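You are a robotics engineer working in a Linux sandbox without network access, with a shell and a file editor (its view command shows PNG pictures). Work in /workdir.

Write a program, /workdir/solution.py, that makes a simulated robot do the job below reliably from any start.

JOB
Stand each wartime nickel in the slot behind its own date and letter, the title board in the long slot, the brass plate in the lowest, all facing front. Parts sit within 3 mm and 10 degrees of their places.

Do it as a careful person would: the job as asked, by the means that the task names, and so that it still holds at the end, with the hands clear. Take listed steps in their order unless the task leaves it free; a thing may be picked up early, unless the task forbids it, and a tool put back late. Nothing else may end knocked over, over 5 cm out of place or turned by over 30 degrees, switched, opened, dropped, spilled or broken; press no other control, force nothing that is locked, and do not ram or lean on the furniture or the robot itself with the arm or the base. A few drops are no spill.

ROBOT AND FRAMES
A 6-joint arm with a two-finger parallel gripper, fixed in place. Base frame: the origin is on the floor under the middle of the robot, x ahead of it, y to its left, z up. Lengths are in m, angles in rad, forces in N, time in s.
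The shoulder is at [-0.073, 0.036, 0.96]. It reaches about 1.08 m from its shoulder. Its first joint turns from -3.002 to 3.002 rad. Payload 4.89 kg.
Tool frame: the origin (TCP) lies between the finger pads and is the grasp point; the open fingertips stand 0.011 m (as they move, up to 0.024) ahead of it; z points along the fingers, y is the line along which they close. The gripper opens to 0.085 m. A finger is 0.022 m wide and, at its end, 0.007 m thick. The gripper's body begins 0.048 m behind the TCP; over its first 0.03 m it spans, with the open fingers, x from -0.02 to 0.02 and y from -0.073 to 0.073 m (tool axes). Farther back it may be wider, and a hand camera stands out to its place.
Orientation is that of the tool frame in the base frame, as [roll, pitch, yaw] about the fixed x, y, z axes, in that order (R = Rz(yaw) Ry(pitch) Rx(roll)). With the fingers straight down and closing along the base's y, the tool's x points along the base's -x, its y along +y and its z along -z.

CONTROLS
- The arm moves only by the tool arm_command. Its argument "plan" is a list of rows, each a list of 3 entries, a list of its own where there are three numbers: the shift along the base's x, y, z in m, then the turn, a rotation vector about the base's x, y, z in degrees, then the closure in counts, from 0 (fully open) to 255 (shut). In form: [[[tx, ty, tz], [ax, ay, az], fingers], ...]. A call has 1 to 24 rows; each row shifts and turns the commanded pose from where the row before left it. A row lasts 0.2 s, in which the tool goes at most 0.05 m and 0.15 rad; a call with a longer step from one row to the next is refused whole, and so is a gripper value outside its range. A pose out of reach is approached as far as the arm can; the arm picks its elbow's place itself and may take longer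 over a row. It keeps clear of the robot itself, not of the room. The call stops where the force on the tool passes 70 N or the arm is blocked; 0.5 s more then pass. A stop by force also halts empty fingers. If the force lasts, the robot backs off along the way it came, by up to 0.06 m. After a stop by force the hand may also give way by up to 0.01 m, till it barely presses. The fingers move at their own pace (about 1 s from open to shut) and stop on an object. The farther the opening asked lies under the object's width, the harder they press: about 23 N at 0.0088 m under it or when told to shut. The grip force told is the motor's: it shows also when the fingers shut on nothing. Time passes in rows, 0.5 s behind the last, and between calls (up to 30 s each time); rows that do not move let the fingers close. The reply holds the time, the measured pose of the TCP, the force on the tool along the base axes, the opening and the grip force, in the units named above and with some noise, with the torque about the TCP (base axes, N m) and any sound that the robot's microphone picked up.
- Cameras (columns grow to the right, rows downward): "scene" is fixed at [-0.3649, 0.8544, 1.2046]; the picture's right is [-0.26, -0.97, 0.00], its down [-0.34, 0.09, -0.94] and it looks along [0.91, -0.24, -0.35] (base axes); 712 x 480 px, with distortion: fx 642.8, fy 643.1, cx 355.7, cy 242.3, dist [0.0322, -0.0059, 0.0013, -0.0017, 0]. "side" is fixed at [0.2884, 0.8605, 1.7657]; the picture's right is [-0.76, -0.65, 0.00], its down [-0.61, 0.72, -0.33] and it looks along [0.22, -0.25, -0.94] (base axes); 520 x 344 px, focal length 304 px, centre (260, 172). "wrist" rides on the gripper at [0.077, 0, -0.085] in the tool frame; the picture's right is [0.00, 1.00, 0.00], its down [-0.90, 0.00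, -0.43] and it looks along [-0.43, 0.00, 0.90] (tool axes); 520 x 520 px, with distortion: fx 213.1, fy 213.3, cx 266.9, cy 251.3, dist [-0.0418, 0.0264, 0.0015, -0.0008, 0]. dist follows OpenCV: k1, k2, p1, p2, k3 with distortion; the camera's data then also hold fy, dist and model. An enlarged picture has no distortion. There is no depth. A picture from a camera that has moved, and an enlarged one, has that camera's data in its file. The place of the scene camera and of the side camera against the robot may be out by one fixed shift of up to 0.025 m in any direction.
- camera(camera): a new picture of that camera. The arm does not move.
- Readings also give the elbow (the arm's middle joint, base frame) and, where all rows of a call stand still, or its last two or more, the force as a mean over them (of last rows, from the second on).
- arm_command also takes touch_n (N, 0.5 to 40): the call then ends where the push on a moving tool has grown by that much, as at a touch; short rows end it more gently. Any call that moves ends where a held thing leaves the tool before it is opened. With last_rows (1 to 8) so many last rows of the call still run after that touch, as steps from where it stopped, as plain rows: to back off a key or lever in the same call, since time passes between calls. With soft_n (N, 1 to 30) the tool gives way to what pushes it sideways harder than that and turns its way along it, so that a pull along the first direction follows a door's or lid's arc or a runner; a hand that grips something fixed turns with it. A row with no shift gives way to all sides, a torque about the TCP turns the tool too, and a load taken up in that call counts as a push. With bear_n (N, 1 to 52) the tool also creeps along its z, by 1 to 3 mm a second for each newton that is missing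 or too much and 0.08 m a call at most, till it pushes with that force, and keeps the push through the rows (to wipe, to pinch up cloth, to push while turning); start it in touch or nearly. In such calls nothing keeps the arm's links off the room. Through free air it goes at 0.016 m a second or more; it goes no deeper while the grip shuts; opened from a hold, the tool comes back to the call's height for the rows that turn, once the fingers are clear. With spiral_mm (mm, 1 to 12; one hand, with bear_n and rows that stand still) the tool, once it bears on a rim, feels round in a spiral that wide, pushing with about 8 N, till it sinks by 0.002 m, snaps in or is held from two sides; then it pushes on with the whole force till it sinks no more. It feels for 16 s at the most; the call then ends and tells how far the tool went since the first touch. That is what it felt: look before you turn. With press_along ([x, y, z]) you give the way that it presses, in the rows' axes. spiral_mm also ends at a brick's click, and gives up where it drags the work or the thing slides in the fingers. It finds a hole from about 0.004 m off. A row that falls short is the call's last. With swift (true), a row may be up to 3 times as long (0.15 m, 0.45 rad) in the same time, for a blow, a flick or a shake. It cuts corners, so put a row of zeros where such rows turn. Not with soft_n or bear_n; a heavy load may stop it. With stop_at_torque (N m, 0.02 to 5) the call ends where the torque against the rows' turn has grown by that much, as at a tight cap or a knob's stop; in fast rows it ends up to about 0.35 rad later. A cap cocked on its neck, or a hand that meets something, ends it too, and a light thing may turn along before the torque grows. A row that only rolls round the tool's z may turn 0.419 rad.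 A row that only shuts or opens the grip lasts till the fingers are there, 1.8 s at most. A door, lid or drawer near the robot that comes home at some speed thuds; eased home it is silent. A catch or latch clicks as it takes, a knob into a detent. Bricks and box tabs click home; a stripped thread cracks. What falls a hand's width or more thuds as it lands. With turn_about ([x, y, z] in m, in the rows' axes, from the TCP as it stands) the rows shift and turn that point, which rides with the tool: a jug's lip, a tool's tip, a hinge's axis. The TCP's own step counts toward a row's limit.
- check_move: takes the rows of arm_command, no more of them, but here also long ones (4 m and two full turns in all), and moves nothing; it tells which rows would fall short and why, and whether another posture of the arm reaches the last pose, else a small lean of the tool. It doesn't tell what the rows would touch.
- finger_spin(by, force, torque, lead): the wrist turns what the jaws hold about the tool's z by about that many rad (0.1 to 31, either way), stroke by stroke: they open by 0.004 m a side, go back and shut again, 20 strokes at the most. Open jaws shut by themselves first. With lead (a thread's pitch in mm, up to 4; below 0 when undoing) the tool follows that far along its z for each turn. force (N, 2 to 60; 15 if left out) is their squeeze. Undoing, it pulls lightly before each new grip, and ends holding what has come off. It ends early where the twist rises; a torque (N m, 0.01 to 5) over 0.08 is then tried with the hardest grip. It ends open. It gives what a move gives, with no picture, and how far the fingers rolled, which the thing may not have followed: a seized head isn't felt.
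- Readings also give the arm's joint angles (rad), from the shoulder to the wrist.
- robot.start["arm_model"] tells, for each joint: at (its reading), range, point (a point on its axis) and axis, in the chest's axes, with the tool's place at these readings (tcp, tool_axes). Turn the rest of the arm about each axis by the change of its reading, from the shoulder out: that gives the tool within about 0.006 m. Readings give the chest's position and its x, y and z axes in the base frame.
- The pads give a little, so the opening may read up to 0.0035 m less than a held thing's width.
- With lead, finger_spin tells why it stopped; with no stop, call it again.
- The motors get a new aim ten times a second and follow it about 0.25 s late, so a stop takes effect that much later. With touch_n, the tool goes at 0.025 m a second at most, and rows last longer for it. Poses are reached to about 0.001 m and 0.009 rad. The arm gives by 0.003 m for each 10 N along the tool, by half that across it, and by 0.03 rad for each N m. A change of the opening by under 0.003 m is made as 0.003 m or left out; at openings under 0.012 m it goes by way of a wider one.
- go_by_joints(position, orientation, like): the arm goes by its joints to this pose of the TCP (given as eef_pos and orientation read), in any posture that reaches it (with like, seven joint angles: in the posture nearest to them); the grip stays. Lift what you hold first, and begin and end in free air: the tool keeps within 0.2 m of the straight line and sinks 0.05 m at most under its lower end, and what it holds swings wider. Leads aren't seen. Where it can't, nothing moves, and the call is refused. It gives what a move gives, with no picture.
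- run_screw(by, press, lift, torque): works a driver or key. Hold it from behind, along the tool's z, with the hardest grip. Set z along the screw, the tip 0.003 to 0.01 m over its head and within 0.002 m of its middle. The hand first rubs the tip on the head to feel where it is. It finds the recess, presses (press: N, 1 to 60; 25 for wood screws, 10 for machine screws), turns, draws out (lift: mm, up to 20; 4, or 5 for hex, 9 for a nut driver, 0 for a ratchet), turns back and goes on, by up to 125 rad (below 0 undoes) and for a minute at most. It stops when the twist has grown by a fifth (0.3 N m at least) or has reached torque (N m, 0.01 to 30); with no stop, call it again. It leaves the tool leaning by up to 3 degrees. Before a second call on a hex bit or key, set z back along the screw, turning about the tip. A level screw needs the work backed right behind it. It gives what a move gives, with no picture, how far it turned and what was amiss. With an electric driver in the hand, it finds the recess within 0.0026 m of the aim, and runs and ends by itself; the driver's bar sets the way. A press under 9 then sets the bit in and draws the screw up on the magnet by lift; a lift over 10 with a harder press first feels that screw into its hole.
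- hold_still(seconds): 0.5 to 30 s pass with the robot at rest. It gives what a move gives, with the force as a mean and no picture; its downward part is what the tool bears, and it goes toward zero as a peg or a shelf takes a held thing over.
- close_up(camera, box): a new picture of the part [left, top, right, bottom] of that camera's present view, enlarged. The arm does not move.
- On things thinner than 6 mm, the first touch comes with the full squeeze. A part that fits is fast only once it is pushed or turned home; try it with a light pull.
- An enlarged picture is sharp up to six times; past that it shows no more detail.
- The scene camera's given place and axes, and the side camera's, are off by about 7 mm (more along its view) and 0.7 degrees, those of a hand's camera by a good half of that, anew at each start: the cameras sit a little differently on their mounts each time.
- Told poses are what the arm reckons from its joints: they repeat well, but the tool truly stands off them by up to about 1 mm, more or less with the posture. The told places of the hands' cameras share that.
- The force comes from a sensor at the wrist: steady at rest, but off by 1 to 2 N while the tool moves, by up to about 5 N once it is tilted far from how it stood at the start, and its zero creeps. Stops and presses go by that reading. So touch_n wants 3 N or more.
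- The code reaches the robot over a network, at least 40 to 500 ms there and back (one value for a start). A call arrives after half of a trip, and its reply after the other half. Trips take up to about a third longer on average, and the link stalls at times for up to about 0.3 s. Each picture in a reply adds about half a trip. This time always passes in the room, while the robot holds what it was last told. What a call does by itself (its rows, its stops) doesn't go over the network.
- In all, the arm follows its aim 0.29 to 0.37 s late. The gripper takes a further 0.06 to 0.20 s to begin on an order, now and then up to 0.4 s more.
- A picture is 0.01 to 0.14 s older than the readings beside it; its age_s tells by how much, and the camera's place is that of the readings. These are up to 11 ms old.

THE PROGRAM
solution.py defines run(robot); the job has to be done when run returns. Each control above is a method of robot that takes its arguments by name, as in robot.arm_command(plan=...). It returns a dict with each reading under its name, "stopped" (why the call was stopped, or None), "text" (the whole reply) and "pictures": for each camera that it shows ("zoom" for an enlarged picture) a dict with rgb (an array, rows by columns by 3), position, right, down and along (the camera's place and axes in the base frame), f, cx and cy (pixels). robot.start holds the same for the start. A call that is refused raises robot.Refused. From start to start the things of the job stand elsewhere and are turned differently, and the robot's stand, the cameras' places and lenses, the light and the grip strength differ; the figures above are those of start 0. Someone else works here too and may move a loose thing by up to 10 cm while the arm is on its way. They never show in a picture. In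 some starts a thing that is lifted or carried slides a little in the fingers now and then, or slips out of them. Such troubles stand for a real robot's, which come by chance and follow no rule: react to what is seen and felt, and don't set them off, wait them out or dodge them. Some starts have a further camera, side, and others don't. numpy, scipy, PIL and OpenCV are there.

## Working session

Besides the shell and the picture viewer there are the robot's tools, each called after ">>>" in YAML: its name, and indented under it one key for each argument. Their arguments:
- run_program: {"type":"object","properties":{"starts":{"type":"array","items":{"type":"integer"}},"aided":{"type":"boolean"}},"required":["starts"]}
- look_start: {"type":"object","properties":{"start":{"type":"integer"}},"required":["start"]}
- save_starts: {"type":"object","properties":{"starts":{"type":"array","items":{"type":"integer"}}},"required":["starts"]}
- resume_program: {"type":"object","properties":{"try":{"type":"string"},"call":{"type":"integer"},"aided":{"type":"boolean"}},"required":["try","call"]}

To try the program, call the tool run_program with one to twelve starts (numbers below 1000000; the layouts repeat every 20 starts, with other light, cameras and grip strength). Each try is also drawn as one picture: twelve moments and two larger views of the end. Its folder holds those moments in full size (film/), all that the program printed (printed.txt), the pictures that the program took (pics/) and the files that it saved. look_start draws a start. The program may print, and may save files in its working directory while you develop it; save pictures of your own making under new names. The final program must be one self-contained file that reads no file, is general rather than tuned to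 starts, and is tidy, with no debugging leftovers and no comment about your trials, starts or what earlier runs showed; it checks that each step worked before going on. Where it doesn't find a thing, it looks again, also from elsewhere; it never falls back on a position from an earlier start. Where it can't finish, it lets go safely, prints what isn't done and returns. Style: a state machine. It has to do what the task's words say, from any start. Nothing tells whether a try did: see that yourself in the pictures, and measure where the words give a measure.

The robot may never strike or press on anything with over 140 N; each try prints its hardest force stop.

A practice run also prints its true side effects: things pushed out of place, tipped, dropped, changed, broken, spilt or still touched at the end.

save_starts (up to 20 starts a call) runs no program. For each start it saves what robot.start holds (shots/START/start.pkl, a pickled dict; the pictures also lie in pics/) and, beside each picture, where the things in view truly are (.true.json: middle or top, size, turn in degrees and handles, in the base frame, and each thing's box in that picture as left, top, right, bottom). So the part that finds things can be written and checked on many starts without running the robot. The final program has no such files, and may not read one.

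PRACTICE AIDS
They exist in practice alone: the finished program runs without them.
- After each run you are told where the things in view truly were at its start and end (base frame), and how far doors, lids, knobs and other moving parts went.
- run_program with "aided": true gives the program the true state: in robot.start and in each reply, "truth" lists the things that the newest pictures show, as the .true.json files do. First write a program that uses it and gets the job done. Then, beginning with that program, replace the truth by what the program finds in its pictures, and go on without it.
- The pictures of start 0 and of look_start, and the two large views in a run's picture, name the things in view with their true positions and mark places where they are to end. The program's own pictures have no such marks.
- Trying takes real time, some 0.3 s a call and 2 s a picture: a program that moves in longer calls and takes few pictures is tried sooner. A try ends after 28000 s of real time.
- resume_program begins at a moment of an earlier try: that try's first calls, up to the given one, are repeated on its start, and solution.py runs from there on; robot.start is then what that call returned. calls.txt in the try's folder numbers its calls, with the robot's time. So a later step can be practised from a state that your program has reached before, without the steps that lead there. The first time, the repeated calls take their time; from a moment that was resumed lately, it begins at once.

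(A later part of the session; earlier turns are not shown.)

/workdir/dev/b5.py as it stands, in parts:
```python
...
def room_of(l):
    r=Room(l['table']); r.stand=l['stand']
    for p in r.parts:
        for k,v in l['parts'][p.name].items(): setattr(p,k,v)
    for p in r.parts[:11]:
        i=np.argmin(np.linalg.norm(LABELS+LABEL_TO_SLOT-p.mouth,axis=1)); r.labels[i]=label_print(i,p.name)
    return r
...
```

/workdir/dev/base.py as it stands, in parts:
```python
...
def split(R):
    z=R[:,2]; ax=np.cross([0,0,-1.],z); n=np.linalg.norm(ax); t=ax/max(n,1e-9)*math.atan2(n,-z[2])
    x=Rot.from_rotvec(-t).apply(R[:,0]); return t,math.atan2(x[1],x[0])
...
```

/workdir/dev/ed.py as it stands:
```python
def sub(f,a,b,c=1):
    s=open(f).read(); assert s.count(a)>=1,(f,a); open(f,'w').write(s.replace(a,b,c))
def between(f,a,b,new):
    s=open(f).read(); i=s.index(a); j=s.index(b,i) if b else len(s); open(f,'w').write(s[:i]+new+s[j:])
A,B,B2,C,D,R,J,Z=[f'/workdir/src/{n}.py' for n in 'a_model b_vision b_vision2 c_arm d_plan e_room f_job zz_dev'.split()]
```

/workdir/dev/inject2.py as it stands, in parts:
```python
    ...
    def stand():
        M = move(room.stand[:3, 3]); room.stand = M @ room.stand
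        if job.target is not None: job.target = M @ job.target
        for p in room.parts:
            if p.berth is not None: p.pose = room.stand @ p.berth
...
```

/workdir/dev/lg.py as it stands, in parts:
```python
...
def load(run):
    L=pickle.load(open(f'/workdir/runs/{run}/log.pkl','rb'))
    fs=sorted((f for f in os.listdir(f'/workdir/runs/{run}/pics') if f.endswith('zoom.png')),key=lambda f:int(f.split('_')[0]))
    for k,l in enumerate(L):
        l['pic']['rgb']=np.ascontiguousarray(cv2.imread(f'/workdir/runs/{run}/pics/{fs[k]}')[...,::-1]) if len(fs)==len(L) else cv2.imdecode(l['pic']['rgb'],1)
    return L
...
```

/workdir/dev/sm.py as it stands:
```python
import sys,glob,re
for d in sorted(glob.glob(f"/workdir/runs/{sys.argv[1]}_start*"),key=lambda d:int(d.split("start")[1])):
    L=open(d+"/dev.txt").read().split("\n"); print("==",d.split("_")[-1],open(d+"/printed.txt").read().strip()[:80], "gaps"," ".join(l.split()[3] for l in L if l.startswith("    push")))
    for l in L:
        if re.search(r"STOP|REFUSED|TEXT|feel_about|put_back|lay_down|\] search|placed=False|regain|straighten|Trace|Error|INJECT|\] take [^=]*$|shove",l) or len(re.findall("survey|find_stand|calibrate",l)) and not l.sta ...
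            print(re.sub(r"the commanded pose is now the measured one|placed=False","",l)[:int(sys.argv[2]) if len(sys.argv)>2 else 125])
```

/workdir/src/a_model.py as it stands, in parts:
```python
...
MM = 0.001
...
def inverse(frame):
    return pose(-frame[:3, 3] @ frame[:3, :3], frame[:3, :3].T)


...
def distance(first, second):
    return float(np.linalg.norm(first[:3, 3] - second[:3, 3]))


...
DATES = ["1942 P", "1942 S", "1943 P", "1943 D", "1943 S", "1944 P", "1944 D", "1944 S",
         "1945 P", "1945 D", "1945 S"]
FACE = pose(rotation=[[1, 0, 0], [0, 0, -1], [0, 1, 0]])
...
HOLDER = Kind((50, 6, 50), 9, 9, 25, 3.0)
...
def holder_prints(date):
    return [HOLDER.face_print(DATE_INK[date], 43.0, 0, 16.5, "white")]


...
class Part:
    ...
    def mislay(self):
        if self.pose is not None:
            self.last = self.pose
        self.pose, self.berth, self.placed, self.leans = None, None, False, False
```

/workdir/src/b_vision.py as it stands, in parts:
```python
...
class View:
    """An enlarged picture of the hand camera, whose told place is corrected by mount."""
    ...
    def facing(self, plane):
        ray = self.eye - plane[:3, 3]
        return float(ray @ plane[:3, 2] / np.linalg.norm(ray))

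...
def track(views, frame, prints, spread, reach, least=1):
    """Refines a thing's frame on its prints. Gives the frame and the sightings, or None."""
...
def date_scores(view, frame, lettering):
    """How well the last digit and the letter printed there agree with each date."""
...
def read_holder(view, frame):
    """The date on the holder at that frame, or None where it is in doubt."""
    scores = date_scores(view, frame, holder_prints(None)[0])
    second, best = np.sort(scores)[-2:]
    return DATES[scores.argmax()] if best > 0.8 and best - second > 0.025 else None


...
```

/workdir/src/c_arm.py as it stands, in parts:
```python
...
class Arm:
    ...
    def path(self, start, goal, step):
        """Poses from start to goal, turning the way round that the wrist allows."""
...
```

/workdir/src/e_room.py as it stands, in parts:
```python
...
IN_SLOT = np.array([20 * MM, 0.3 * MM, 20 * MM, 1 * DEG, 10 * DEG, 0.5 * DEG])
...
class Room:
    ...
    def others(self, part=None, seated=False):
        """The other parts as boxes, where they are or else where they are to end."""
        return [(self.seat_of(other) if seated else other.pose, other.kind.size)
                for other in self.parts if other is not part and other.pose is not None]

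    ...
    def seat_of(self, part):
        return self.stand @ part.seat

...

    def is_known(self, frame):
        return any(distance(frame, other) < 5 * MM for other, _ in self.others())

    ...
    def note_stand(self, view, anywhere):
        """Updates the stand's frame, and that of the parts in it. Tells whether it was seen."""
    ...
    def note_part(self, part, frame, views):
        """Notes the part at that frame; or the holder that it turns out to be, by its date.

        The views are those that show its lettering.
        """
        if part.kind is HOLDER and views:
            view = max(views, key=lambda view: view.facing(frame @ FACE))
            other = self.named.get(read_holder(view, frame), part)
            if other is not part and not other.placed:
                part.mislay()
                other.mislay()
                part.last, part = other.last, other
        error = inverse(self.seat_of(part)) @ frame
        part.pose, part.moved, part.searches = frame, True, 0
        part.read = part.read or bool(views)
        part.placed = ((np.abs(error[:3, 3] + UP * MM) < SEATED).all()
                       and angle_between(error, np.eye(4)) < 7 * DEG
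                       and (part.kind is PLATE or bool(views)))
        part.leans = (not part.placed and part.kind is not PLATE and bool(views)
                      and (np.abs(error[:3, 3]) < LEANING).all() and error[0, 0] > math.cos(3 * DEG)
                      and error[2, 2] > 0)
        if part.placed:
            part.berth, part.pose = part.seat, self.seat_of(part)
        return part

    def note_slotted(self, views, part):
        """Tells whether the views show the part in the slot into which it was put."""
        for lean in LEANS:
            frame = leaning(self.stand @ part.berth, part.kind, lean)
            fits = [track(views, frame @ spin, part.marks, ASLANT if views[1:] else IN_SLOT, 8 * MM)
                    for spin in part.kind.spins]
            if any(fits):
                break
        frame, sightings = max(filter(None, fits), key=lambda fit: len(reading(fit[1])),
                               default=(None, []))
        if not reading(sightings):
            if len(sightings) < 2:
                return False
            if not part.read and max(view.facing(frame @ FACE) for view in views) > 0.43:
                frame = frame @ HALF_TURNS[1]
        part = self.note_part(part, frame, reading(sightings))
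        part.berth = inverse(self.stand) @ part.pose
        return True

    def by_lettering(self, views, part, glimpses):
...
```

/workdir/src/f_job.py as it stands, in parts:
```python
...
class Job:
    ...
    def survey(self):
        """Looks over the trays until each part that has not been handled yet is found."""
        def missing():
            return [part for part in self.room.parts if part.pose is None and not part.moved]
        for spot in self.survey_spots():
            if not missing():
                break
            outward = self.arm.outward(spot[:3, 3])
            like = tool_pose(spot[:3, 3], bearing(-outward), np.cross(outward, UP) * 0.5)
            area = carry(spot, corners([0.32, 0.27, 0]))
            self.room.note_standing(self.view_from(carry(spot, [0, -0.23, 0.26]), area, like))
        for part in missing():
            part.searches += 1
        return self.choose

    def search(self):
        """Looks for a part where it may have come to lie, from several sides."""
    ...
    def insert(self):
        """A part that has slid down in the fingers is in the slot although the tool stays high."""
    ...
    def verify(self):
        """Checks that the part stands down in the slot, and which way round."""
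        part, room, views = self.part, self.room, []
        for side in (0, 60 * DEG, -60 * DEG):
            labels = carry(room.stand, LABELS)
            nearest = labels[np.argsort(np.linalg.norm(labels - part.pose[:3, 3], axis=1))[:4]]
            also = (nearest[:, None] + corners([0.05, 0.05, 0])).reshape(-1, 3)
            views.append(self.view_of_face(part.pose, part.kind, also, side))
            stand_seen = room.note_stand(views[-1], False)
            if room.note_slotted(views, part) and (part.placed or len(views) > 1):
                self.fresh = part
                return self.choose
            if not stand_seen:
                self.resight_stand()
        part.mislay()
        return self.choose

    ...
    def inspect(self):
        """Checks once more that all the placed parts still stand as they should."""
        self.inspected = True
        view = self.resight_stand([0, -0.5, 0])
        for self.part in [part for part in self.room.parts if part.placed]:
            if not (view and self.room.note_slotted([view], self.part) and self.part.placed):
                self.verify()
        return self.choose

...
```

```bash
cd /workdir && cat src/c_arm.py src/d_plan.py; python3 dev/sm.py 031 200 | cut -c1-200 | sed -n '250,330p'
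```

```text
# ---------------------------------------------------------------- the arm

FULL_OPENING = 85.3 * MM
HALF_FINGER = 11 * MM
LINK_RADIUS = 50 * MM
ROLL_LIMIT = 2.98
LEAST_SPARE = 3 * MM
ROOMY = 5 * MM
GIVE = 0.56 * MM    # how far the commanded pose runs ahead of the tool for each newton borne
DOWNWARD = pose(rotation=np.diag([1.0, -1.0, -1.0]))
CAMERA = pose([0.077, 0, -0.085], [[0, -0.9036, -0.4283], [1, 0, 0], [0, -0.4283, 0.9036]])


class Slipped(Exception):
    """The held part has left the fingers."""


def tool_pose(position, yaw, tilt=(0, 0, 0)):
    """Fingers down with the camera toward yaw, then tipped by the rotation vector tilt."""
    return pose(position) @ turn(tilt) @ turn(UP * yaw) @ DOWNWARD


def yaw_and_tilt(tool):
    axis = np.cross(-UP, tool[:3, 2])
    sine = np.linalg.norm(axis)
    tilt = axis / max(sine, 1e-9) * math.atan2(sine, -tool[2, 2])
    return bearing(turn(-tilt)[:3, :3] @ tool[:3, 0]), tilt


def fingertip(opening):
    """How far the fingertips stand ahead of the TCP at that opening."""
    return math.sqrt(0.0575 ** 2 - (opening / 2 - 0.0057) ** 2) - 0.033


@functools.cache
def hand_points(opening):
    """Points on the outside of the hand, in the tool frame."""
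    tip, half = fingertip(opening) / MM, opening / 2 / MM
    outer = [(11, half + 6.5, tip), (11, half + 12.5, tip - 7), (11, half + 12.5, tip - 39),
             (14, half + 28, tip - 44), (14, half + 32.5, tip - 51),
             (14, 62 + 0.16 * half, -65 - 0.5 * half)]
    pad = [(11, half, tip), (11, half, tip - 37.5)]
    links = [(20, half + 12, tip - 44), (20, 20, -80), (37.5, 20, -100)]
    palm = [(20, 15, -48), (20, 0, -48), (37.5, 0, -100)]
    lines = ((outer, (2, 6, 3, 2, 5)), (pad, (7,)), (links, (5, 3)), (palm, (2, 6)))
    sections = np.vstack([np.linspace(start, end, count, endpoint=False) for line, counts in lines
                          for start, end, count in zip(line, line[1:], counts)])
    points = [sections * [x, y, 1] for x in np.linspace(-1, 1, 5) for y in (-1, 1)]
    points += [lattice([32, 26, 32], 3) + [82, 0, -98], lattice([24, 36, 40], 3) + [-42, 0, -100]]
    return np.vstack(points) * MM


def clearances(points, boxes, radius=0.0):
    """How far each set of balls keeps outside the boxes (frame, size), up to ROOMY."""
    flat = np.ascontiguousarray(points.reshape(-1, 3).T, np.float32)
    low, high = flat.min(axis=1, initial=9), flat.max(axis=1, initial=-9)
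    least = np.full(flat.shape[1], ROOMY, np.float32)
    for frame, size in boxes:
        half = size / 2 + radius
        extent = np.abs(frame[:3, :3]) @ half + ROOMY
        if (frame[:3, 3] > low - extent).all() and (frame[:3, 3] < high + extent).all():
            near = np.flatnonzero(flat[2] < np.float32(frame[2, 3] + extent[2]))
            back = inverse(frame).astype(np.float32)
            local = back[:3, :3] @ flat.take(near, axis=1) + back[:3, 3:]
            beyond = (np.abs(local) - np.float32(half)[:, None]).max(axis=0)
            least[near] = np.minimum(least[near], beyond)
    return least.reshape(points.shape[:-1]).min(axis=-1)


class Arm:
    """Moves the tool in rows and keeps track of the commanded and the measured pose."""

    def __init__(self, robot):
        self.robot = robot
        model = robot.start["arm_model"]
        points, axes = np.array(model["point"]), np.array(model["axis"])
        self.base = np.array(robot.start["chest position"]) + points[0]
        self.length = sum(np.linalg.norm(np.cross(b - a, axes[1]))
                          for a, b in ((points[1], points[3]), (points[3], points[4])))
        self.offset = (points[6] - points[0]) @ axes[1]
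        self.wrist = abs((points[6] - points[5]) @ axes[5])
        self.hand = (model["tcp"] - points[5]) @ axes[6]
        self.closure = 0
        self.held_width = None
        self.unloaded = 0.0
        self.read(robot.start)
        self.aim = self.tool

    def read(self, reply):
        self.tool = pose(reply["eef_pos"],
                         Rotation.from_euler("xyz", reply["orientation"]).as_matrix())
        self.opening = reply["grip_width"]
        self.load = reply["force"][2] - self.unloaded
        self.stopped = reply.get("stopped")
        if self.held_width is not None and self.opening < self.held_width - 1.5 * MM:
            self.held_width, self.aim = None, self.tool
            raise Slipped

    def wrist_at(self, tools):
        """The wrist's centre, the first joint's angle, its heading and the wrist link's way."""
        fingers = tools[..., :3, 2]
        centre = tools[..., :3, 3] - self.hand * fingers
        x, y = centre[..., 0] - self.base[0], centre[..., 1] - self.base[1]
        swing = np.arctan2(y, x) - np.arcsin(np.minimum(1, self.offset / np.hypot(x, y)))
        radial = np.stack([np.cos(swing), np.sin(swing), 0 * swing], axis=-1)
        link = UP * (fingers * radial).sum(axis=-1, keepdims=True) - radial * fingers[..., 2:]
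        return centre, swing, radial, link / (np.linalg.norm(link, axis=-1, keepdims=True) + 1e-9)

    def posture(self, tools):
        """The reach to spare, the first joint's angle and the last joint's at each tool pose."""
        centre, swing, radial, link = self.wrist_at(tools)
        joint = centre - self.wrist * link - self.base
        spare = self.length - np.hypot((joint * radial).sum(axis=-1), joint[..., 2])
        across, along = ((link * tools[..., :3, axis]).sum(axis=-1) for axis in (1, 0))
        return spare, swing, np.arctan2(across, -along)

    def spare(self, tools):
        """The reach to spare at each tool pose; below zero where the arm cannot take it."""
        spare, _, roll = self.posture(tools)
        return np.where((np.abs(roll) < ROLL_LIMIT) & (spare < 0.5), spare, -1.0)

    def links(self, tools):
        """Points along the middle of the hand's body, the wrist and the forearm's end."""
        centre, _, radial, link = self.wrist_at(tools)
        joint = centre - self.wrist * link
        forearm = joint - self.offset * np.cross(UP, radial)
        chain = [tools[..., :3, 3] - 0.135 * tools[..., :3, 2], centre, joint, forearm,
                 0.7 * forearm + 0.3 * self.base]
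        return np.concatenate([np.linspace(start, end, 4, axis=-2)
                               for start, end in zip(chain, chain[1:])], axis=-2)

    def outward(self, point):
        return heading(bearing(point - self.base))

    def drawn_in(self, tool, spare=LEAST_SPARE):
        """The pose, moved toward the robot as far as it takes to reach it."""
        for _ in range(20):
            lack = spare - self.posture(tool)[0]
            if lack < 0.1 * MM:
                break
            tool = shifted(tool, -lack * self.outward(tool[:3, 3]))
        return tool

    def path(self, start, goal, step):
        """Poses from start to goal, turning the way round that the wrist allows."""
        (yaw, tilt), (goal_yaw, goal_tilt) = yaw_and_tilt(start), yaw_and_tilt(goal)
        (_, swing, roll), (_, goal_swing, goal_roll) = self.posture(start), self.posture(goal)
        sweep = goal_yaw - yaw
        sweep += math.tau * round((goal_swing - swing - goal_roll + roll - sweep) / math.tau)
        count = math.ceil(max(distance(start, goal) / step, 1,
                              (abs(sweep) + np.linalg.norm(goal_tilt - tilt)) / 0.135))
        return [tool_pose(start[:3, 3] + (goal - start)[:3, 3] * share,
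                          yaw + sweep * share, tilt + (goal_tilt - tilt) * share)
                for share in np.arange(1, count + 1) / count]

    def move(self, *goals, step=0.04, rest=2, touch=None):
        """Goes through the goals and rests for some rows. Tells whether it got there."""
        poses = [self.aim]
        for start, goal in zip((self.aim, *goals), goals):
            for tool in map(self.drawn_in, self.path(start, goal, step)):
                poses += self.path(poses[-1], tool, 0.048)
        poses += [poses[-1]] * rest
        options = {"touch_n": touch} if touch else {}
        for first in range(0, len(poses) - 1, 24):
            stretch = poses[first:first + 25]
            rows = [[(b - a)[:3, 3].tolist(), np.degrees(turn_between(a, b)).tolist(), self.closure]
                    for a, b in zip(stretch, stretch[1:])]
            self.read(self.robot.arm_command(plan=rows, **options))
            self.aim = stretch[-1]
            if (self.stopped or distance(self.aim, self.tool) > 6 * MM
                    or angle_between(self.aim, self.tool) > 3 * DEG):
                self.aim = self.tool
                return False
        if rest and (distance(self.aim, self.tool) > 2 * MM
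                     or angle_between(self.aim, self.tool) > 1 * DEG):
            self.aim = self.tool
        return True

    def tare(self):
        """Takes the present force reading, with the tool in free air, for no load."""
        self.unloaded, self.load = self.unloaded + self.load, 0.0

    def press(self, force, soft=True):
        """Presses straight down with that force; if soft, it gives way to the sides."""
        rows = [[[0, 0, 0], [0, 0, 0], self.closure]] * 12
        options = {"soft_n": 1} if soft else {}
        for _ in range(3):
            self.read(self.robot.arm_command(plan=rows, bear_n=max(force + self.unloaded, 1),
                                             press_along=[0, 0, -1], **options))
            self.aim = shifted(self.tool, -UP * GIVE * max(self.load, 0))
            if self.load > 0.65 * force:
                break

    def set_opening(self, opening):
        self.held_width = None
        self.closure = int(np.clip(round(255 * (1 - opening / FULL_OPENING)), 0, 255))

    def open(self, opening):
        self.set_opening(opening)
        self.move(rest=3)

    def grip(self, width):
        """Shuts the fingers. Tells whether they hold something of that width."""
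        self.open(width - 12 * MM)
        if abs(self.opening - width) < 2.5 * MM:
            self.held_width = self.opening
        return self.held_width is not None

    def settle(self, goal, point):
        """Trims the commanded pose until this point of the tool stands where the goal puts it."""
        for _ in range(4):
            error = carry(goal, point) - carry(self.tool, point)
            if np.linalg.norm(error[:2]) < 0.35 * MM and abs(error[2]) < 0.8 * MM:
                break
            if not self.move(shifted(self.aim, np.clip(0.85 * error, -2 * MM, 2 * MM)), rest=1):
                break


class Eye:
    """The hand camera: where to hold it, and its pictures."""

    def __init__(self, arm):
        self.arm = arm
        self.mount = np.zeros(6)
        picture = arm.robot.start["pictures"]["wrist"]
        self.focal, self.centre = picture["f"], np.array([picture["cx"], picture["cy"]])
        self.width = picture["rgb"].shape[0]

    def pixels(self, tool, points):
        local = carry(inverse(nudged(tool @ CAMERA, self.mount)), points)
        return self.centre + self.focal * local[:, :2] / np.maximum(local[:, 2:], 1 * MM)

    def look(self, points):
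        """A picture enlarged around the points."""
        pixels = np.clip(self.pixels(self.arm.tool, points), 0, self.width)
        side = np.clip(1.06 * np.ptp(pixels, axis=0).max() + 6, self.width / 6, self.width)
        low = np.clip((pixels.min(0) + pixels.max(0) - side) / 2, 0, self.width - side)
        box = [int(value) for value in (*low, *(low + side))]
        reply = self.arm.robot.close_up(camera="wrist", box=box)
        return View(reply["pictures"]["zoom"], self.mount)

    def vantage(self, place, points, like):
        """A tool pose near like in its turn, the camera near place and the points in clear view."""
        tilt = np.cross(self.arm.outward(place), UP)
        turns = [like] + [tool_pose(place, yaw * DEG, tilt * lean * DEG)
                          for yaw in range(0, 360, 20) for lean in (0, 15, 30)]
        best, least = self.arm.aim, math.inf
        for tool in turns:
            wanted = pose(place - tool[:3, :3] @ CAMERA[:3, 3], tool[:3, :3])
            tool = self.arm.drawn_in(wanted, 10 * MM)
            pixels = self.pixels(tool, points)
            hidden = np.maximum(np.maximum([20, 20] - pixels, pixels - [500, 268]), 0).max()
            cost = hidden / 10 + distance(tool, wanted) / 0.02 + angle_between(tool, like)
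            if self.arm.spare(tool) > 0 and cost < least:
                best, least = tool, cost
        return best


# ---------------------------------------------------------------- planning a grasp

STEEPEST = 61 * DEG
HOVER = 12 * MM
REGRASP_COST = 8
TILTS = np.arange(-6, 7) * 7.5 * DEG
SHARES = (0, -0.15, 0.15, -0.3, 0.3)    # of a part's length, by which a grasp is off its middle


class Grasp:
    """A way to hold a part: the tool's pose in the part's frame and the openings used.

    slack is the room left between part and fingers on the way in, and give a shift of the
    hand that is allowed for where the fingertips go right down to what the part lies on.
    """

    def __init__(self, tip, width, by_faces, cost, slack, give=np.zeros(3)):
        self.width, self.by_faces, self.cost, self.give = width, by_faces, cost, give
        self.force = 12 if cost < 6 else 7
        self.tool = tip @ pose([0, 0, -fingertip(width)])
        self.wide, self.narrow = width + slack * MM, width + 6.3 * MM
        self.tight = self.narrow > FULL_OPENING

    def points(self, opening):
        """The hand in the part's frame: open, shut, and open on its way in."""
        points = hand_points(opening)
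        return carry(self.tool, np.vstack([points, hand_points(self.width)[::3],
                                           points[::2] - [0, 0, 20 * MM]])) + self.give

    def ways_in(self, frame):
        """The tool's poses from beside the part to where the fingers shut.

        Where they barely span a lying part, one finger pushes it along while the other swings
        down past its far edge.
        """
        goal = frame @ self.tool
        if not self.tight:
            return [goal]
        across = goal[:3, 1] * (1 if goal[2, 1] > 0 else -1)
        axis = np.cross(across, frame[:3, 1] * np.sign(frame[2, 1]))
        hinge = pose(frame[:3, 3] - across * self.width / 2)
        return [shifted(hinge @ turn(axis * roll * DEG) @ inverse(hinge) @ goal, across * push * MM)
                for push, roll in zip((-5, *np.linspace(2, 8, 10)), (9, *np.linspace(9, 0, 10)))]


def from_above(point, yaw, tilt, overlap):
    """The fingertips' pose when they overlap a top edge at that point by so much."""
    return tool_pose(point - UP * overlap / 2, yaw, tilt) @ pose([0, 0, overlap / 2])


def grasps_of(kind):
    """All the grasps of a kind of part, whichever of its edges is uppermost."""
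    for spin, roll in itertools.product(QUARTER_TURNS, HALF_TURNS):
        width, thickness, height = (np.abs(spin[:3, :3]) @ kind.size).round(4)
        top, overlap = UP * height / 2, 7 * MM if kind is PLATE else kind.overlap
        for tilt, share in itertools.product(TILTS, SHARES):
            tip = from_above(top + [share * width, 0, 0], 0, [0, tilt, 0], overlap)
            cost = 4 * (kind is PLATE) + 2 * abs(share)
            yield Grasp(spin @ tip @ roll, thickness, True, cost, 10)
        for tilt in TILTS[1:-1] if width < FULL_OPENING - 10 * MM else []:
            tip = from_above(top, math.pi / 2, [tilt, 0, 0], kind.overlap)
            yield Grasp(spin @ tip @ roll, width, False, 4 * (kind is not PLATE), 14)
        # A part that lies is pinched by its edges with one corner of the fingertips.
        shares = [] if width > FULL_OPENING else SHARES if kind is TITLE else [0.2, 0.38]
        tilts = np.array([30, 37.5, 45, 52.5, 60, 75, 90]) * DEG
        for tilt, side, share, under in itertools.product(tilts, (-1, 1), shares, (0, 4 * MM)):
            corner = [0, side * (thickness / 2 + under), share * height]
            tip = tool_pose(corner, math.pi / 2, [side * tilt, 0, 0])
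            yield Grasp(spin @ tip @ pose([-side * HALF_FINGER, 0, 0]) @ roll, width, False,
                        (6 if under else 8) + 4 * abs(share), 20 if kind is TITLE else 14,
                        carry(spin, [0, 0 if under else -side * 3 * MM, 0]))


def pinches_of(kind):
    """Shallow grasps of the top edge, opened wide enough for a part that leans."""
    for tilt, yaw in itertools.product(TILTS, (0, math.pi)):
        tip = from_above(UP * kind.size[2] / 2, yaw, [0, tilt, 0], 10 * MM)
        yield Grasp(tip, kind.size[1], True, 0, 28)


def is_upright(frame):
    return abs(frame[2, 1]) < 0.05


def leaning(frame, kind, lean):
    """The part leant in its slot."""
    pivot = pose(frame[:3, 3] + UP * (kind.slot_depth - kind.height(frame)) / 2)
    return pivot @ turn(np.cross(frame[:3, 1], UP) * lean) @ inverse(pivot) @ frame


class Planner:
    """Chooses among some grasps of one kind of part."""

    def __init__(self, arm, kind, grasps):
        self.arm, self.kind = arm, kind
        body = [(np.eye(4), kind.size)]
        self.grasps = [g for g in grasps
                       if clearances(carry(g.tool, hand_points(g.wide)), body) > 3 * MM]
        self.tools = np.array([g.tool for g in self.grasps])
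        self.by_faces = np.array([g.by_faces for g in self.grasps])
        self.cost = np.array([g.cost for g in self.grasps])
        self.taking = np.array([g.points(g.wide) for g in self.grasps], np.float32)
        self.leaving = np.array([g.points(g.narrow) for g in self.grasps], np.float32)

    def reach(self, frame):
        """For each grasp the cost of the arm's posture, and the part's frame leant to suit it."""
        arm, kind = self.arm, self.kind
        leans = np.array([0, -0.5, 0.5, -1, 1] if is_upright(frame) else [0]) * kind.lean
        frames = np.array([leaning(frame, kind, lean) for lean in leans])
        tools = frames[:, None] @ self.tools
        spare = np.min([arm.spare(tools), arm.spare(tools @ pose([0, 0, -kind.overlap - 8 * MM])),
                        arm.spare(shifted(tools, UP * (kind.slot_depth + HOVER))),
                        arm.spare(shifted(tools, UP * 55 * MM)) + 9 * MM], axis=0)
        tilt = np.arccos(np.clip(-tools[..., 2, 2], -1, 1))
        cost = (np.abs(leans[:, None]) / (0.6 * DEG) + np.maximum(14 * MM - spare, 0) / (4 * MM)
                + tilt / (30 * DEG) + np.maximum(tilt - 45 * DEG, 0) / (10 * DEG)
                + np.maximum(np.abs(arm.posture(tools)[2]) - 2.8, 0) * 10)
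        cost[(spare < LEAST_SPARE) | (tilt > STEEPEST)] = np.inf
        cost[1:, ~self.by_faces] = np.inf
        return cost.min(axis=0), frames[cost.argmin(axis=0)]

    def stance(self, frame, obstacles, taking, among=True):
        """For each grasp the cost of taking or leaving the part at that frame."""
        cost, frames = self.reach(frame)
        cost[~(np.isfinite(cost) & among)] = np.inf
        open_ones = np.flatnonzero(np.isfinite(cost))
        tools = frames[open_ones] @ self.tools[open_ones]
        points = carry(frames[open_ones].astype(np.float32),
                       (self.taking if taking else self.leaving)[open_ones])
        room = np.minimum(clearances(points, obstacles),
                          clearances(self.arm.links(tools), obstacles, LINK_RADIUS))
        cost[open_ones] += np.where(room > 1 * MM, (ROOMY - room) / (1.5 * MM), np.inf)
        if not taking:
            pads = tools[:, :3, 3] + 10 * MM * tools[:, :3, 2] - frame[:3, 3]
            cost[open_ones] += np.abs(pads @ np.cross(frame[:3, 1], UP)) * 4 / self.kind.size[0]
        return cost

    def first_move(self, take, targets, obstacles):
        """The cheapest way to targets[0], where need be with new grasps at the other targets.

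        take is the cost of each grasp at the start. Gives the whole cost, the first grasp and
        the number of the first target.
        """
        among = np.isfinite(take) | (len(targets) > 1)
        leave = np.array([self.stance(target, obstacles, False, among) for target in targets])
        left = np.r_[0, np.full(len(targets) - 1, np.inf)]
        if len(targets) > 1:
            retake = np.array([self.stance(target, obstacles, True) for target in targets[1:]])
            for _ in range(3):
                onward = (leave + left[:, None]).min(axis=0) + self.cost
                left[1:] = REGRASP_COST + (retake + onward).min(axis=1)
        total = take + self.cost + leave + left[:, None]
        target, grasp = np.unravel_index(total.argmin(), total.shape)
        return total.min(), self.grasps[grasp], target

    def leant(self, frame, grasp):
        return self.reach(frame)[1][self.grasps.index(grasp)]

[553-563 t1245 c0.1] feel_about title board 
[602-616 t1346 c0.1] feel_about brass plate 
    noted 1943 D  seen1 at[612.7 446.8 799.4] up-0.10 err[ 2.6 -1.  -6.7] yaw-1.5 tilt6/7
== start439 All parts stand in their slots. gaps -0.2 -0.4 -0.2 -0.1 -0.7 -0.2 -0.3 -1.7 -0.3 -0.4 -0.3 7.3 7.5 8.7 7.5 8.7 5.8 7.3 8.1 8.1 8.7 8.2 6.8 8.4 8.4 7.9 8.2 8.2 8.6 8.4 -1.8 0.2 5.2 -0.3
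   TEXT 190 heard: thud
    INJECT drop 1943 P sight_slot [ 25.2  14.5 213.2]
    noted 1943 P  seen2 [93.1 28.  29.2] [ -0.7   0.4 -42.1] err[-0.1  0.6  1.2] yaw-0.0 tilt1/0
[190-225 t457 c10.9] search 1943 P 
    INJECT drop 1943 D insert [ 64.2   9.7 209.1]
    noted 1943 D  seen4 at[583.5 518.7 814.1] up1.00 err[ 0.9 -1.1 -1.2] yaw0.0 tilt89/90
[258-267 t550 c3.3] search 1943 D 
    noted 1943 D  seen1 [-0.5 -0.1 -0.4] [  0.4 -90.    0.3] err[ 0.2  0.5 -0.7] yaw133.9 tilt90/90
    noted 1943 D  seen2 [-0.5 -0.   0.1] [  1.3 -89.7   0.6] err[ 0.6  0.5 -0.7] yaw-155.6 tilt90/90
    INJECT drop 1944 D insert [ 31.7   0.8 187.7]
    noted 1944 D  seen2 [-32.3  10.7   9. ] [ -0.7   0.2 -14.5] err[1.1 1.1 1. ] yaw-0.3 tilt1/0
[393-402 t826 c2.4] search 1944 D 
    INJECT drop 1944 S insert [ 43.1  27.1 208.1]
    noted 1944 S  seen4 at[608.  552.8 831.5] up0.67 err[-1.6  0.6  1.2] yaw0.1 tilt100/102
[442-450 t917 c3.3] search 1944 S 
[475-572 t1144 c0.6] feel_about 1944 S 
[572-579 t1162 c0.0] put_back 1944 S 
    noted 1944 S  seen4 at[608.2 551.7 831.4] up0.67 err[-0.7 -0.4  1.6] yaw0.4 tilt102/102
[579-587 t1174 c3.1] search 1944 S 
[601-608 t1227 c0.0] lay_down 1944 S 
    noted 1944 S  seen4 at[651.  376.9 780.9] up1.00 err[ 0.5 -0.9 -0.9] yaw-0.1 tilt88/90
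[608-617 t1245 c3.2] search 1944 S 
    noted 1945 S  seen1 [-0.9  0.1  4.3] [-1.5  0.5  0.2] err[-0.2 -1.   5.2] yaw0.4 tilt2/7
    noted 1945 S  seen1 at[624.5 578.9 848.8] up0.15 err[ 1.1 -0.9  2.7] yaw0.4 tilt8/7
    noted 1945 S  seen2 at[625.  579.1 847.4] up0.16 err[ 1.4 -0.2  1.4] yaw0.0 tilt9/7
[708-714 t1451 c0.0] straighten 1945 S 
== start440 Not done: 1942 P, 1945 S gaps -0.2 -0.2 -0.4 -0.3 6.2 -1.1 -0.6 -0.2 -0.2 0.1 -0.2
   TEXT 80 heard: thud
    INJECT drop 1945 S insert [ 28.1  44.7 206.7]
[80-302 t713 c67.2] search 1945 S 
[302-513 t1207 c54.6] search 1945 S 
[513-740 t1724 c55.7] search 1945 S 
   TEXT 756 heard: thud
    INJECT drop 1942 P insert [-81.   -3.4 206. ]
   TEXT 757 heard: thud, thud, thud
[756-961 t2200 c50.0] search 1942 P 
[961-1187 t2699 c60.8] search 1942 P 
[1187-1402 t3167 c61.8] search 1942 P 
   TEXT 1470 heard: thud
    INJECT drop 1943 D insert [ 65.2   4.  207.3]
    noted 1943 D  seen4 at[541.7 590.  811.1] up0.85 err[ 0.6 -1.5 -0.6] yaw0.1 tilt102/104
[1470-1478 t3330 c3.0] search 1943 D 
   TEXT 1586 heard: thud
    INJECT drop 1944 D insert [ 32.    3.3 168.4]
[1586-1594 t3588 c2.2] search 1944 D 
== start441 All parts stand in their slots. gaps -0.4 -0.2 -0.3 -0.6 -0.5 -0.1 -0.2 -0.4 -0.1 1.7 -0.2 0.1 -0.6
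    INJECT drop 1945 D insert [ -0.   50.1 166.3]
[37-45 t112 c2.6] search 1945 D 
    INJECT drop 1945 P sight_slot [  2.5  38.  213.8]
    noted 1945 P  seen0 at[545.9 501.6 792.9] up-1.00 err[ 0.2 -0.  -1.1] yaw0.9 tilt88/90
[61-78 t184 c8.0] search 1945 P 
[89-96 t241 c0.1] lay_down 1945 P 
    noted 1945 P  seen1 at[766.9 269.5 793.4] up0.01 err[-1.  -0.3  0.4] yaw0.5 tilt1/0
[96-105 t261 c2.9] search 1945 P 
   TEXT 172 heard: thud
    INJECT drop 1942 P sight_slot [ 19.7  10.8 205.9]
    noted 1942 P  seen4 at[649.1 479.8 763.4] up1.00 err[ 0.5 -0.3  1.1] yaw0.3 tilt86/90
[172-189 t433 c5.5] search 1942 P 
    INJECT drop 1943 S sight_slot [-69.1  29.8 211.2]
    noted 1943 S  seen3 at[492.  648.5 814.5] up1.00 err[-1.1 -1.5 -0. ] yaw0.4 tilt89/90
[288-296 t662 c3.5] search 1943 S 
    noted 1942 P  seen4 at[649.2 479.5 764.3] up1.00 err[ 0.9 -1.2  1.1] yaw0.4 tilt88/90
[455-463 t1016 c3.0] search 1942 P 
    noted 1942 P  seen1 [-0.4 -0.1 -1. ] [ -0.  -90.   -0.3] err[-0.   0.9 -0.2] yaw121.5 tilt90/90
    noted 1942 P  seen1 [-0.4  0.1  0.4] [  0.1 -89.7  -0.1] err[ 0.9  0.  -0.4] yaw-128.9 tilt90/90
```

```bash
cd /workdir && cat dev/lg.py && cat > dev/misread.py <<'EOF'
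import sys,glob; sys.path[:0]=['/workdir','/workdir/dev']
from b5 import *
import collections
C=collections.Counter()
for run in sorted(glob.glob('/workdir/runs/0*_start*')):
    name=run.split('/')[-1]
    if not (20<=int(name[:3])<=29): continue
    try: L=load(name)
    except Exception as e: continue
    for l in L:
        if l['state']!='verify' or l['part'] not in DATES: continue
        r=room_of(l); p=r.named[l['part']]
        if p.berth is None: continue
        V=View(l['pic'],l['mount'])
        if not r.note_stand(V,False): continue
        f=track([V],r.stand@p.berth,p.marks,IN_SLOT,8*MM)
        if not f: continue
        d=read_holder(V,f[0]); k='none' if d is None else 'ok' if d==p.name else 'WRONG'; C[k]+=1
        if k=='WRONG': print(name,l['n'],p.name,d,np.sort(date_scores(V,f[0],holder_prints(None)[0]))[-2:]*100)
print(C)
EOF
OMP_NUM_THREADS=1 timeout 560 python3 dev/misread.py
```

```text
import sys,pickle,cv2,os,numpy as np
def load(run):
    L=pickle.load(open(f'/workdir/runs/{run}/log.pkl','rb'))
    fs=sorted((f for f in os.listdir(f'/workdir/runs/{run}/pics') if f.endswith('zoom.png')),key=lambda f:int(f.split('_')[0]))
    for k,l in enumerate(L):
        l['pic']['rgb']=np.ascontiguousarray(cv2.imread(f'/workdir/runs/{run}/pics/{fs[k]}')[...,::-1]) if len(fs)==len(L) else cv2.imdecode(l['pic']['rgb'],1)
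    return L
def sheet(ims,nc,sz,tags=None,out='/workdir/m.png',gamma=.7):
    o=[]
    for k,im in enumerate(ims):
        im=cv2.resize((255*(im/255.)**gamma).astype(np.uint8),(sz,int(sz*im.shape[0]/im.shape[1])),interpolation=cv2.INTER_AREA)
        if tags: cv2.putText(im,tags[k],(3,14),0,.5,(0,255,0))
        o.append(im)
    while len(o)%nc: o.append(o[0]*0)
    cv2.imwrite(out,np.vstack([np.hstack(o[i:i+nc]) for i in range(0,len(o),nc)])[...,::-1])
if __name__=='__main__':
    L=load(sys.argv[1]); sel=[l for l in L if eval(sys.argv[2],dict(l))]
    sheet([l['pic']['rgb'] for l in sel],int(sys.argv[3]),int(sys.argv[4]),[f"{l['n']} {l['state']} {l['part']}" for l in sel]); print(len(sel),sel[0]['pic']['rgb'].shape,[round(l['pic']['f']) for l in sel])
Counter({'ok': 508, 'none': 1})
```

```bash
cd /workdir && for f in runs/0[0-2]*_start*/dev.txt; do if ! grep -q INJECT $f; then grep -H "left the tool" $f | cut -c1-190 | sed 's/stopped in row/row/; s/: the held thing left the tool; the commanded pose is now the measured one//; s/runs\///; s/\/dev.txt//'; fi; done | head -80
```

```text
010_start4:   STOP 40 row 6
010_start4:   STOP 144 row 9
010_start4:   STOP 211 row 6
010_start5:   STOP 248 row 6
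012_start0:   STOP 121 insert row 4 [459.  662.7 915.8] [0.6, 0.5, -0.2]
012_start0:   STOP 344 lift row 3 [361.9 919.8 816.4] [-1.1, -0.8, 0.3]
012_start4:   STOP 555 sight_slot row 7 [459.3 605.6 959. ] [-0.7, 0.2, -1.2]
012_start5:   STOP 183 sight_slot row 7 [306.1 769.8 946.9] [0.4, 1.4, 0.2]
012_start5:   STOP 769 insert row 9 [370.9 540.7 881.6] [0.9, 0.3, 0.6]
012_start5:   STOP 793 insert row 6 [363.9 548.6 911.2] [1.4, 0.7, 0.2]
012_start5:   STOP 1035 sight_slot row 6 [373.1 541.7 954.5] [0.9, 0.4, 1.3]
014_start10:   STOP 34 insert row 11 [500.7 592.7 929.4] [0.3, -0.2, -0.3]
014_start14:   STOP 289 sight_slot row 12 [361.  663.4 953.1] [0.1, 0.4, 0.4]
016_start38:   STOP 309 sight_slot row 5 [795.3 349.8 940.6] [-0.5, -0.3, -0.4]
016_start39:   STOP 139 insert row 3 [488.8 573.5 918.9] [-0.5, 0.0, -0.3]
016_start39:   STOP 233 insert row 5 [521.  607.9 905.5] [-0.8, -0.5, -0.1]
016_start47:   STOP 225 sight_slot row 6 [330.8 744.6 942.4] [1.0, 1.2, 0.6]
020_start121:   STOP 196 insert row 14 [539.9 684.3 947.6] [-0.2, 0.0, -0.1]
020_start121:   STOP 538 search row 3 [243.9 850.2 906.9] [0.2, -0.2, -0.9]
022_start126:   STOP 206 sight_slot row 23 [510.1 711.1 969.7] [0.5, -0.6, 0.1]
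027_start318:   STOP 105 sight_slot row 9 [667.  489.2 960. ] [-0.1, -0.7, -0.3]
027_start334:   STOP 114 sight_slot row 5 [696.2 354.7 949.9] [-0.2, -0.2, -0.5]
027_start334:   STOP 325 sight_slot row 23 [540.8 539.5 974.4] [-0.6, -0.2, -0.4]
027_start334:   STOP 1109 lift row 3 [390.5 797.  815.2] [0.3, -0.6, 1.1]
027_start354:   STOP 301 sight_slot row 19 [467.3 591.8 966.4] [0.0, 0.3, -0.4]
027_start354:   STOP 466 insert row 9 [482.  575.5 860.3] [0.4, -0.2, -0.3]
027_start363:   STOP 226 sight_slot row 18 [735.1 505.5 965.8] [-1.0, -0.5, 0.8]
028_start401:   STOP 57 sight_slot row 12 [639.3 473.7 963. ] [-0.1, -0.8, -1.0]
028_start409:   STOP 343 sight_slot row 7 [329.3 758.9 953.7] [0.1, 0.1, 0.1]
028_start409:   STOP 367 sight_slot row 5 [299.6 803.3 950.6] [-0.2, -0.8, -0.7]
029_start410:   STOP 445 sight_slot row 7 [326.7 838.8 948.7] [0.4, -0.2, -0.7]
029_start410:   STOP 515 lift row 3 [616.3 366.4 814.5] [-0.5, 0.6, 1.6]
029_start413:   STOP 144 sight_slot row 11 [294.9 618.9 956.9] [-0.2, -0.3, 0.1]
029_start413:   STOP 244 sight_slot row 14 [303.  650.1 959.8] [0.1, -0.7, -0.3]
029_start416:   STOP 36 insert row 14 [552.1 555.1 948.7] [0.3, 0.5, 1.2]
```

```bash
cd /workdir && ls runs/031_start432 | head; cat dev/fallen.py | head -30; tail -30 runs/031_start435/printed.txt | cut -c1-600
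```

```text
calls.txt
dev.txt
film
film.png
log.pkl
pics
printed.txt
solution.py
# collect real fallen poses (confirmed by truth) from logs -> dev/fallen.pkl
import sys,glob,pickle,numpy as np
out=[]
for d in sorted(glob.glob('/workdir/runs/01[2-9]_start*')+glob.glob('/workdir/runs/02*_start*')):
    try: L=pickle.load(open(d+'/log.pkl','rb'))
    except Exception: continue
    seen=[]
    for i,l in enumerate(L):
        for name,p in l['parts'].items():
            if not p.get('moved') or p['berth'] is not None or l['in_hand'] is not None and l['part']==name: continue
            F=p['pose'] if p['pose'] is not None else p['last']
            if F is None or any(n==name and np.linalg.norm(F[:3,3]-G[:3,3])<.012 for n,G in seen): continue
            key=name if name[0] in 'tb' else 'holder'
            T=[t for m in L[max(i-3,0):i+2] for t in m['truth'] or [] if key in t['name'] and np.linalg.norm(F[:3,3]-t['centre'])<.006]
            if not T or abs(F[2,1])<.12: continue
            seen.append((name,F)); m={k:v for k,v in l.items() if k not in('pic','truth')}
            out.append((d.split('/')[-1],l['n'],name,F,m))
pickle.dump(out,open('/workdir/dev/fallen.pkl','wb')); print(len(out),sum(o[2][0]=='t' for o in out),sum(o[2][0]=='b' for o in out))
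Not done: 1945 S
```

```bash
cd /workdir && cat > /tmp/e.py <<'EOF'
import sys; sys.path.insert(0,'dev')
from ed import *
between(R,'''        if part.kind is HOLDER and views:
            view = max(views''','''        error = inverse(self.seat_of(part)) @ frame''','''        if part.kind is HOLDER and views:
            view = max(views, key=lambda view: view.facing(frame @ FACE))
            other = self.named.get(read_holder(view, frame), part)
            if other is not part:
                part.mislay()
                part.searches = 0
                if not other.placed and other.pose is not None and distance(frame, other.pose) > 0.03:
                    part.last = other.pose
                other.mislay()
                part = other
''')
sub(R,'''        """Tells whether the views show the part in the slot into which it was put."""''','''        """The part that the views show in the slot into which this one was put; or None."""''')
sub(R,'''            if len(sightings) < 2:
                return False
''','''            if len(sightings) < 2:
                return None
''')
sub(R,'''        part.berth = inverse(self.stand) @ part.pose
        return True
''','''        part.berth = inverse(self.stand) @ part.pose
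        return part
''')
sub(J,'''            if room.note_slotted(views, part) and (part.placed or len(views) > 1):
                self.fresh = part
''','''            found = room.note_slotted(views, part)
            part = found or part
            if found and (part.placed or len(views) > 1):
                self.fresh = part
''')
between(J,'''        for self.part in [part for part in self.room.parts if part.placed]:''','''        return self.choose

    def finish''','''        for part in (part for part in self.room.parts if part.placed):
            found = view and self.room.note_slotted([view], part)
            if not (found and found.placed):
                self.part = found or part
                self.verify()
''')
sub(R,'''                if not other.placed and other.pose is not None and distance(frame, other.pose) > 0.03:
                    part.last = other.pose
''','''                if other.pose is not None and not other.placed and not self.is_known(frame, 0.03):
                    part.last = other.pose
''')
sub(R,'''    def is_known(self, frame):
        return any(distance(frame, other) < 5 * MM for other, _ in self.others())''','''    def is_known(self, frame, within=5 * MM):
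        return any(distance(frame, other) < within for other, _ in self.others())''')
EOF
python3 /tmp/e.py && grep -n "def note_part" -A28 src/e_room.py; awk 'length>100' src/[a-f]*.py
```

```text
167:    def note_part(self, part, frame, views):
168-        """Notes the part at that frame; or the holder that it turns out to be, by its date.
169-
170-        The views are those that show its lettering.
171-        """
172-        if part.kind is HOLDER and views:
173-            view = max(views, key=lambda view: view.facing(frame @ FACE))
174-            other = self.named.get(read_holder(view, frame), part)
175-            if other is not part:
176-                part.mislay()
177-                part.searches = 0
178-                if other.pose is not None and not other.placed and not self.is_known(frame, 0.03):
179-                    part.last = other.pose
180-                other.mislay()
181-                part = other
182-        error = inverse(self.seat_of(part)) @ frame
183-        part.pose, part.moved, part.searches = frame, True, 0
184-        part.read = part.read or bool(views)
185-        part.placed = ((np.abs(error[:3, 3] + UP * MM) < SEATED).all()
186-                       and angle_between(error, np.eye(4)) < 7 * DEG
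187-                       and (part.kind is PLATE or bool(views)))
188-        part.leans = (not part.placed and part.kind is not PLATE and bool(views)
189-                      and (np.abs(error[:3, 3]) < LEANING).all() and error[0, 0] > math.cos(3 * DEG)
190-                      and error[2, 2] > 0)
191-        if part.placed:
192-            part.berth, part.pose = part.seat, self.seat_of(part)
193-        return part
194-
195-    def note_slotted(self, views, part):
```

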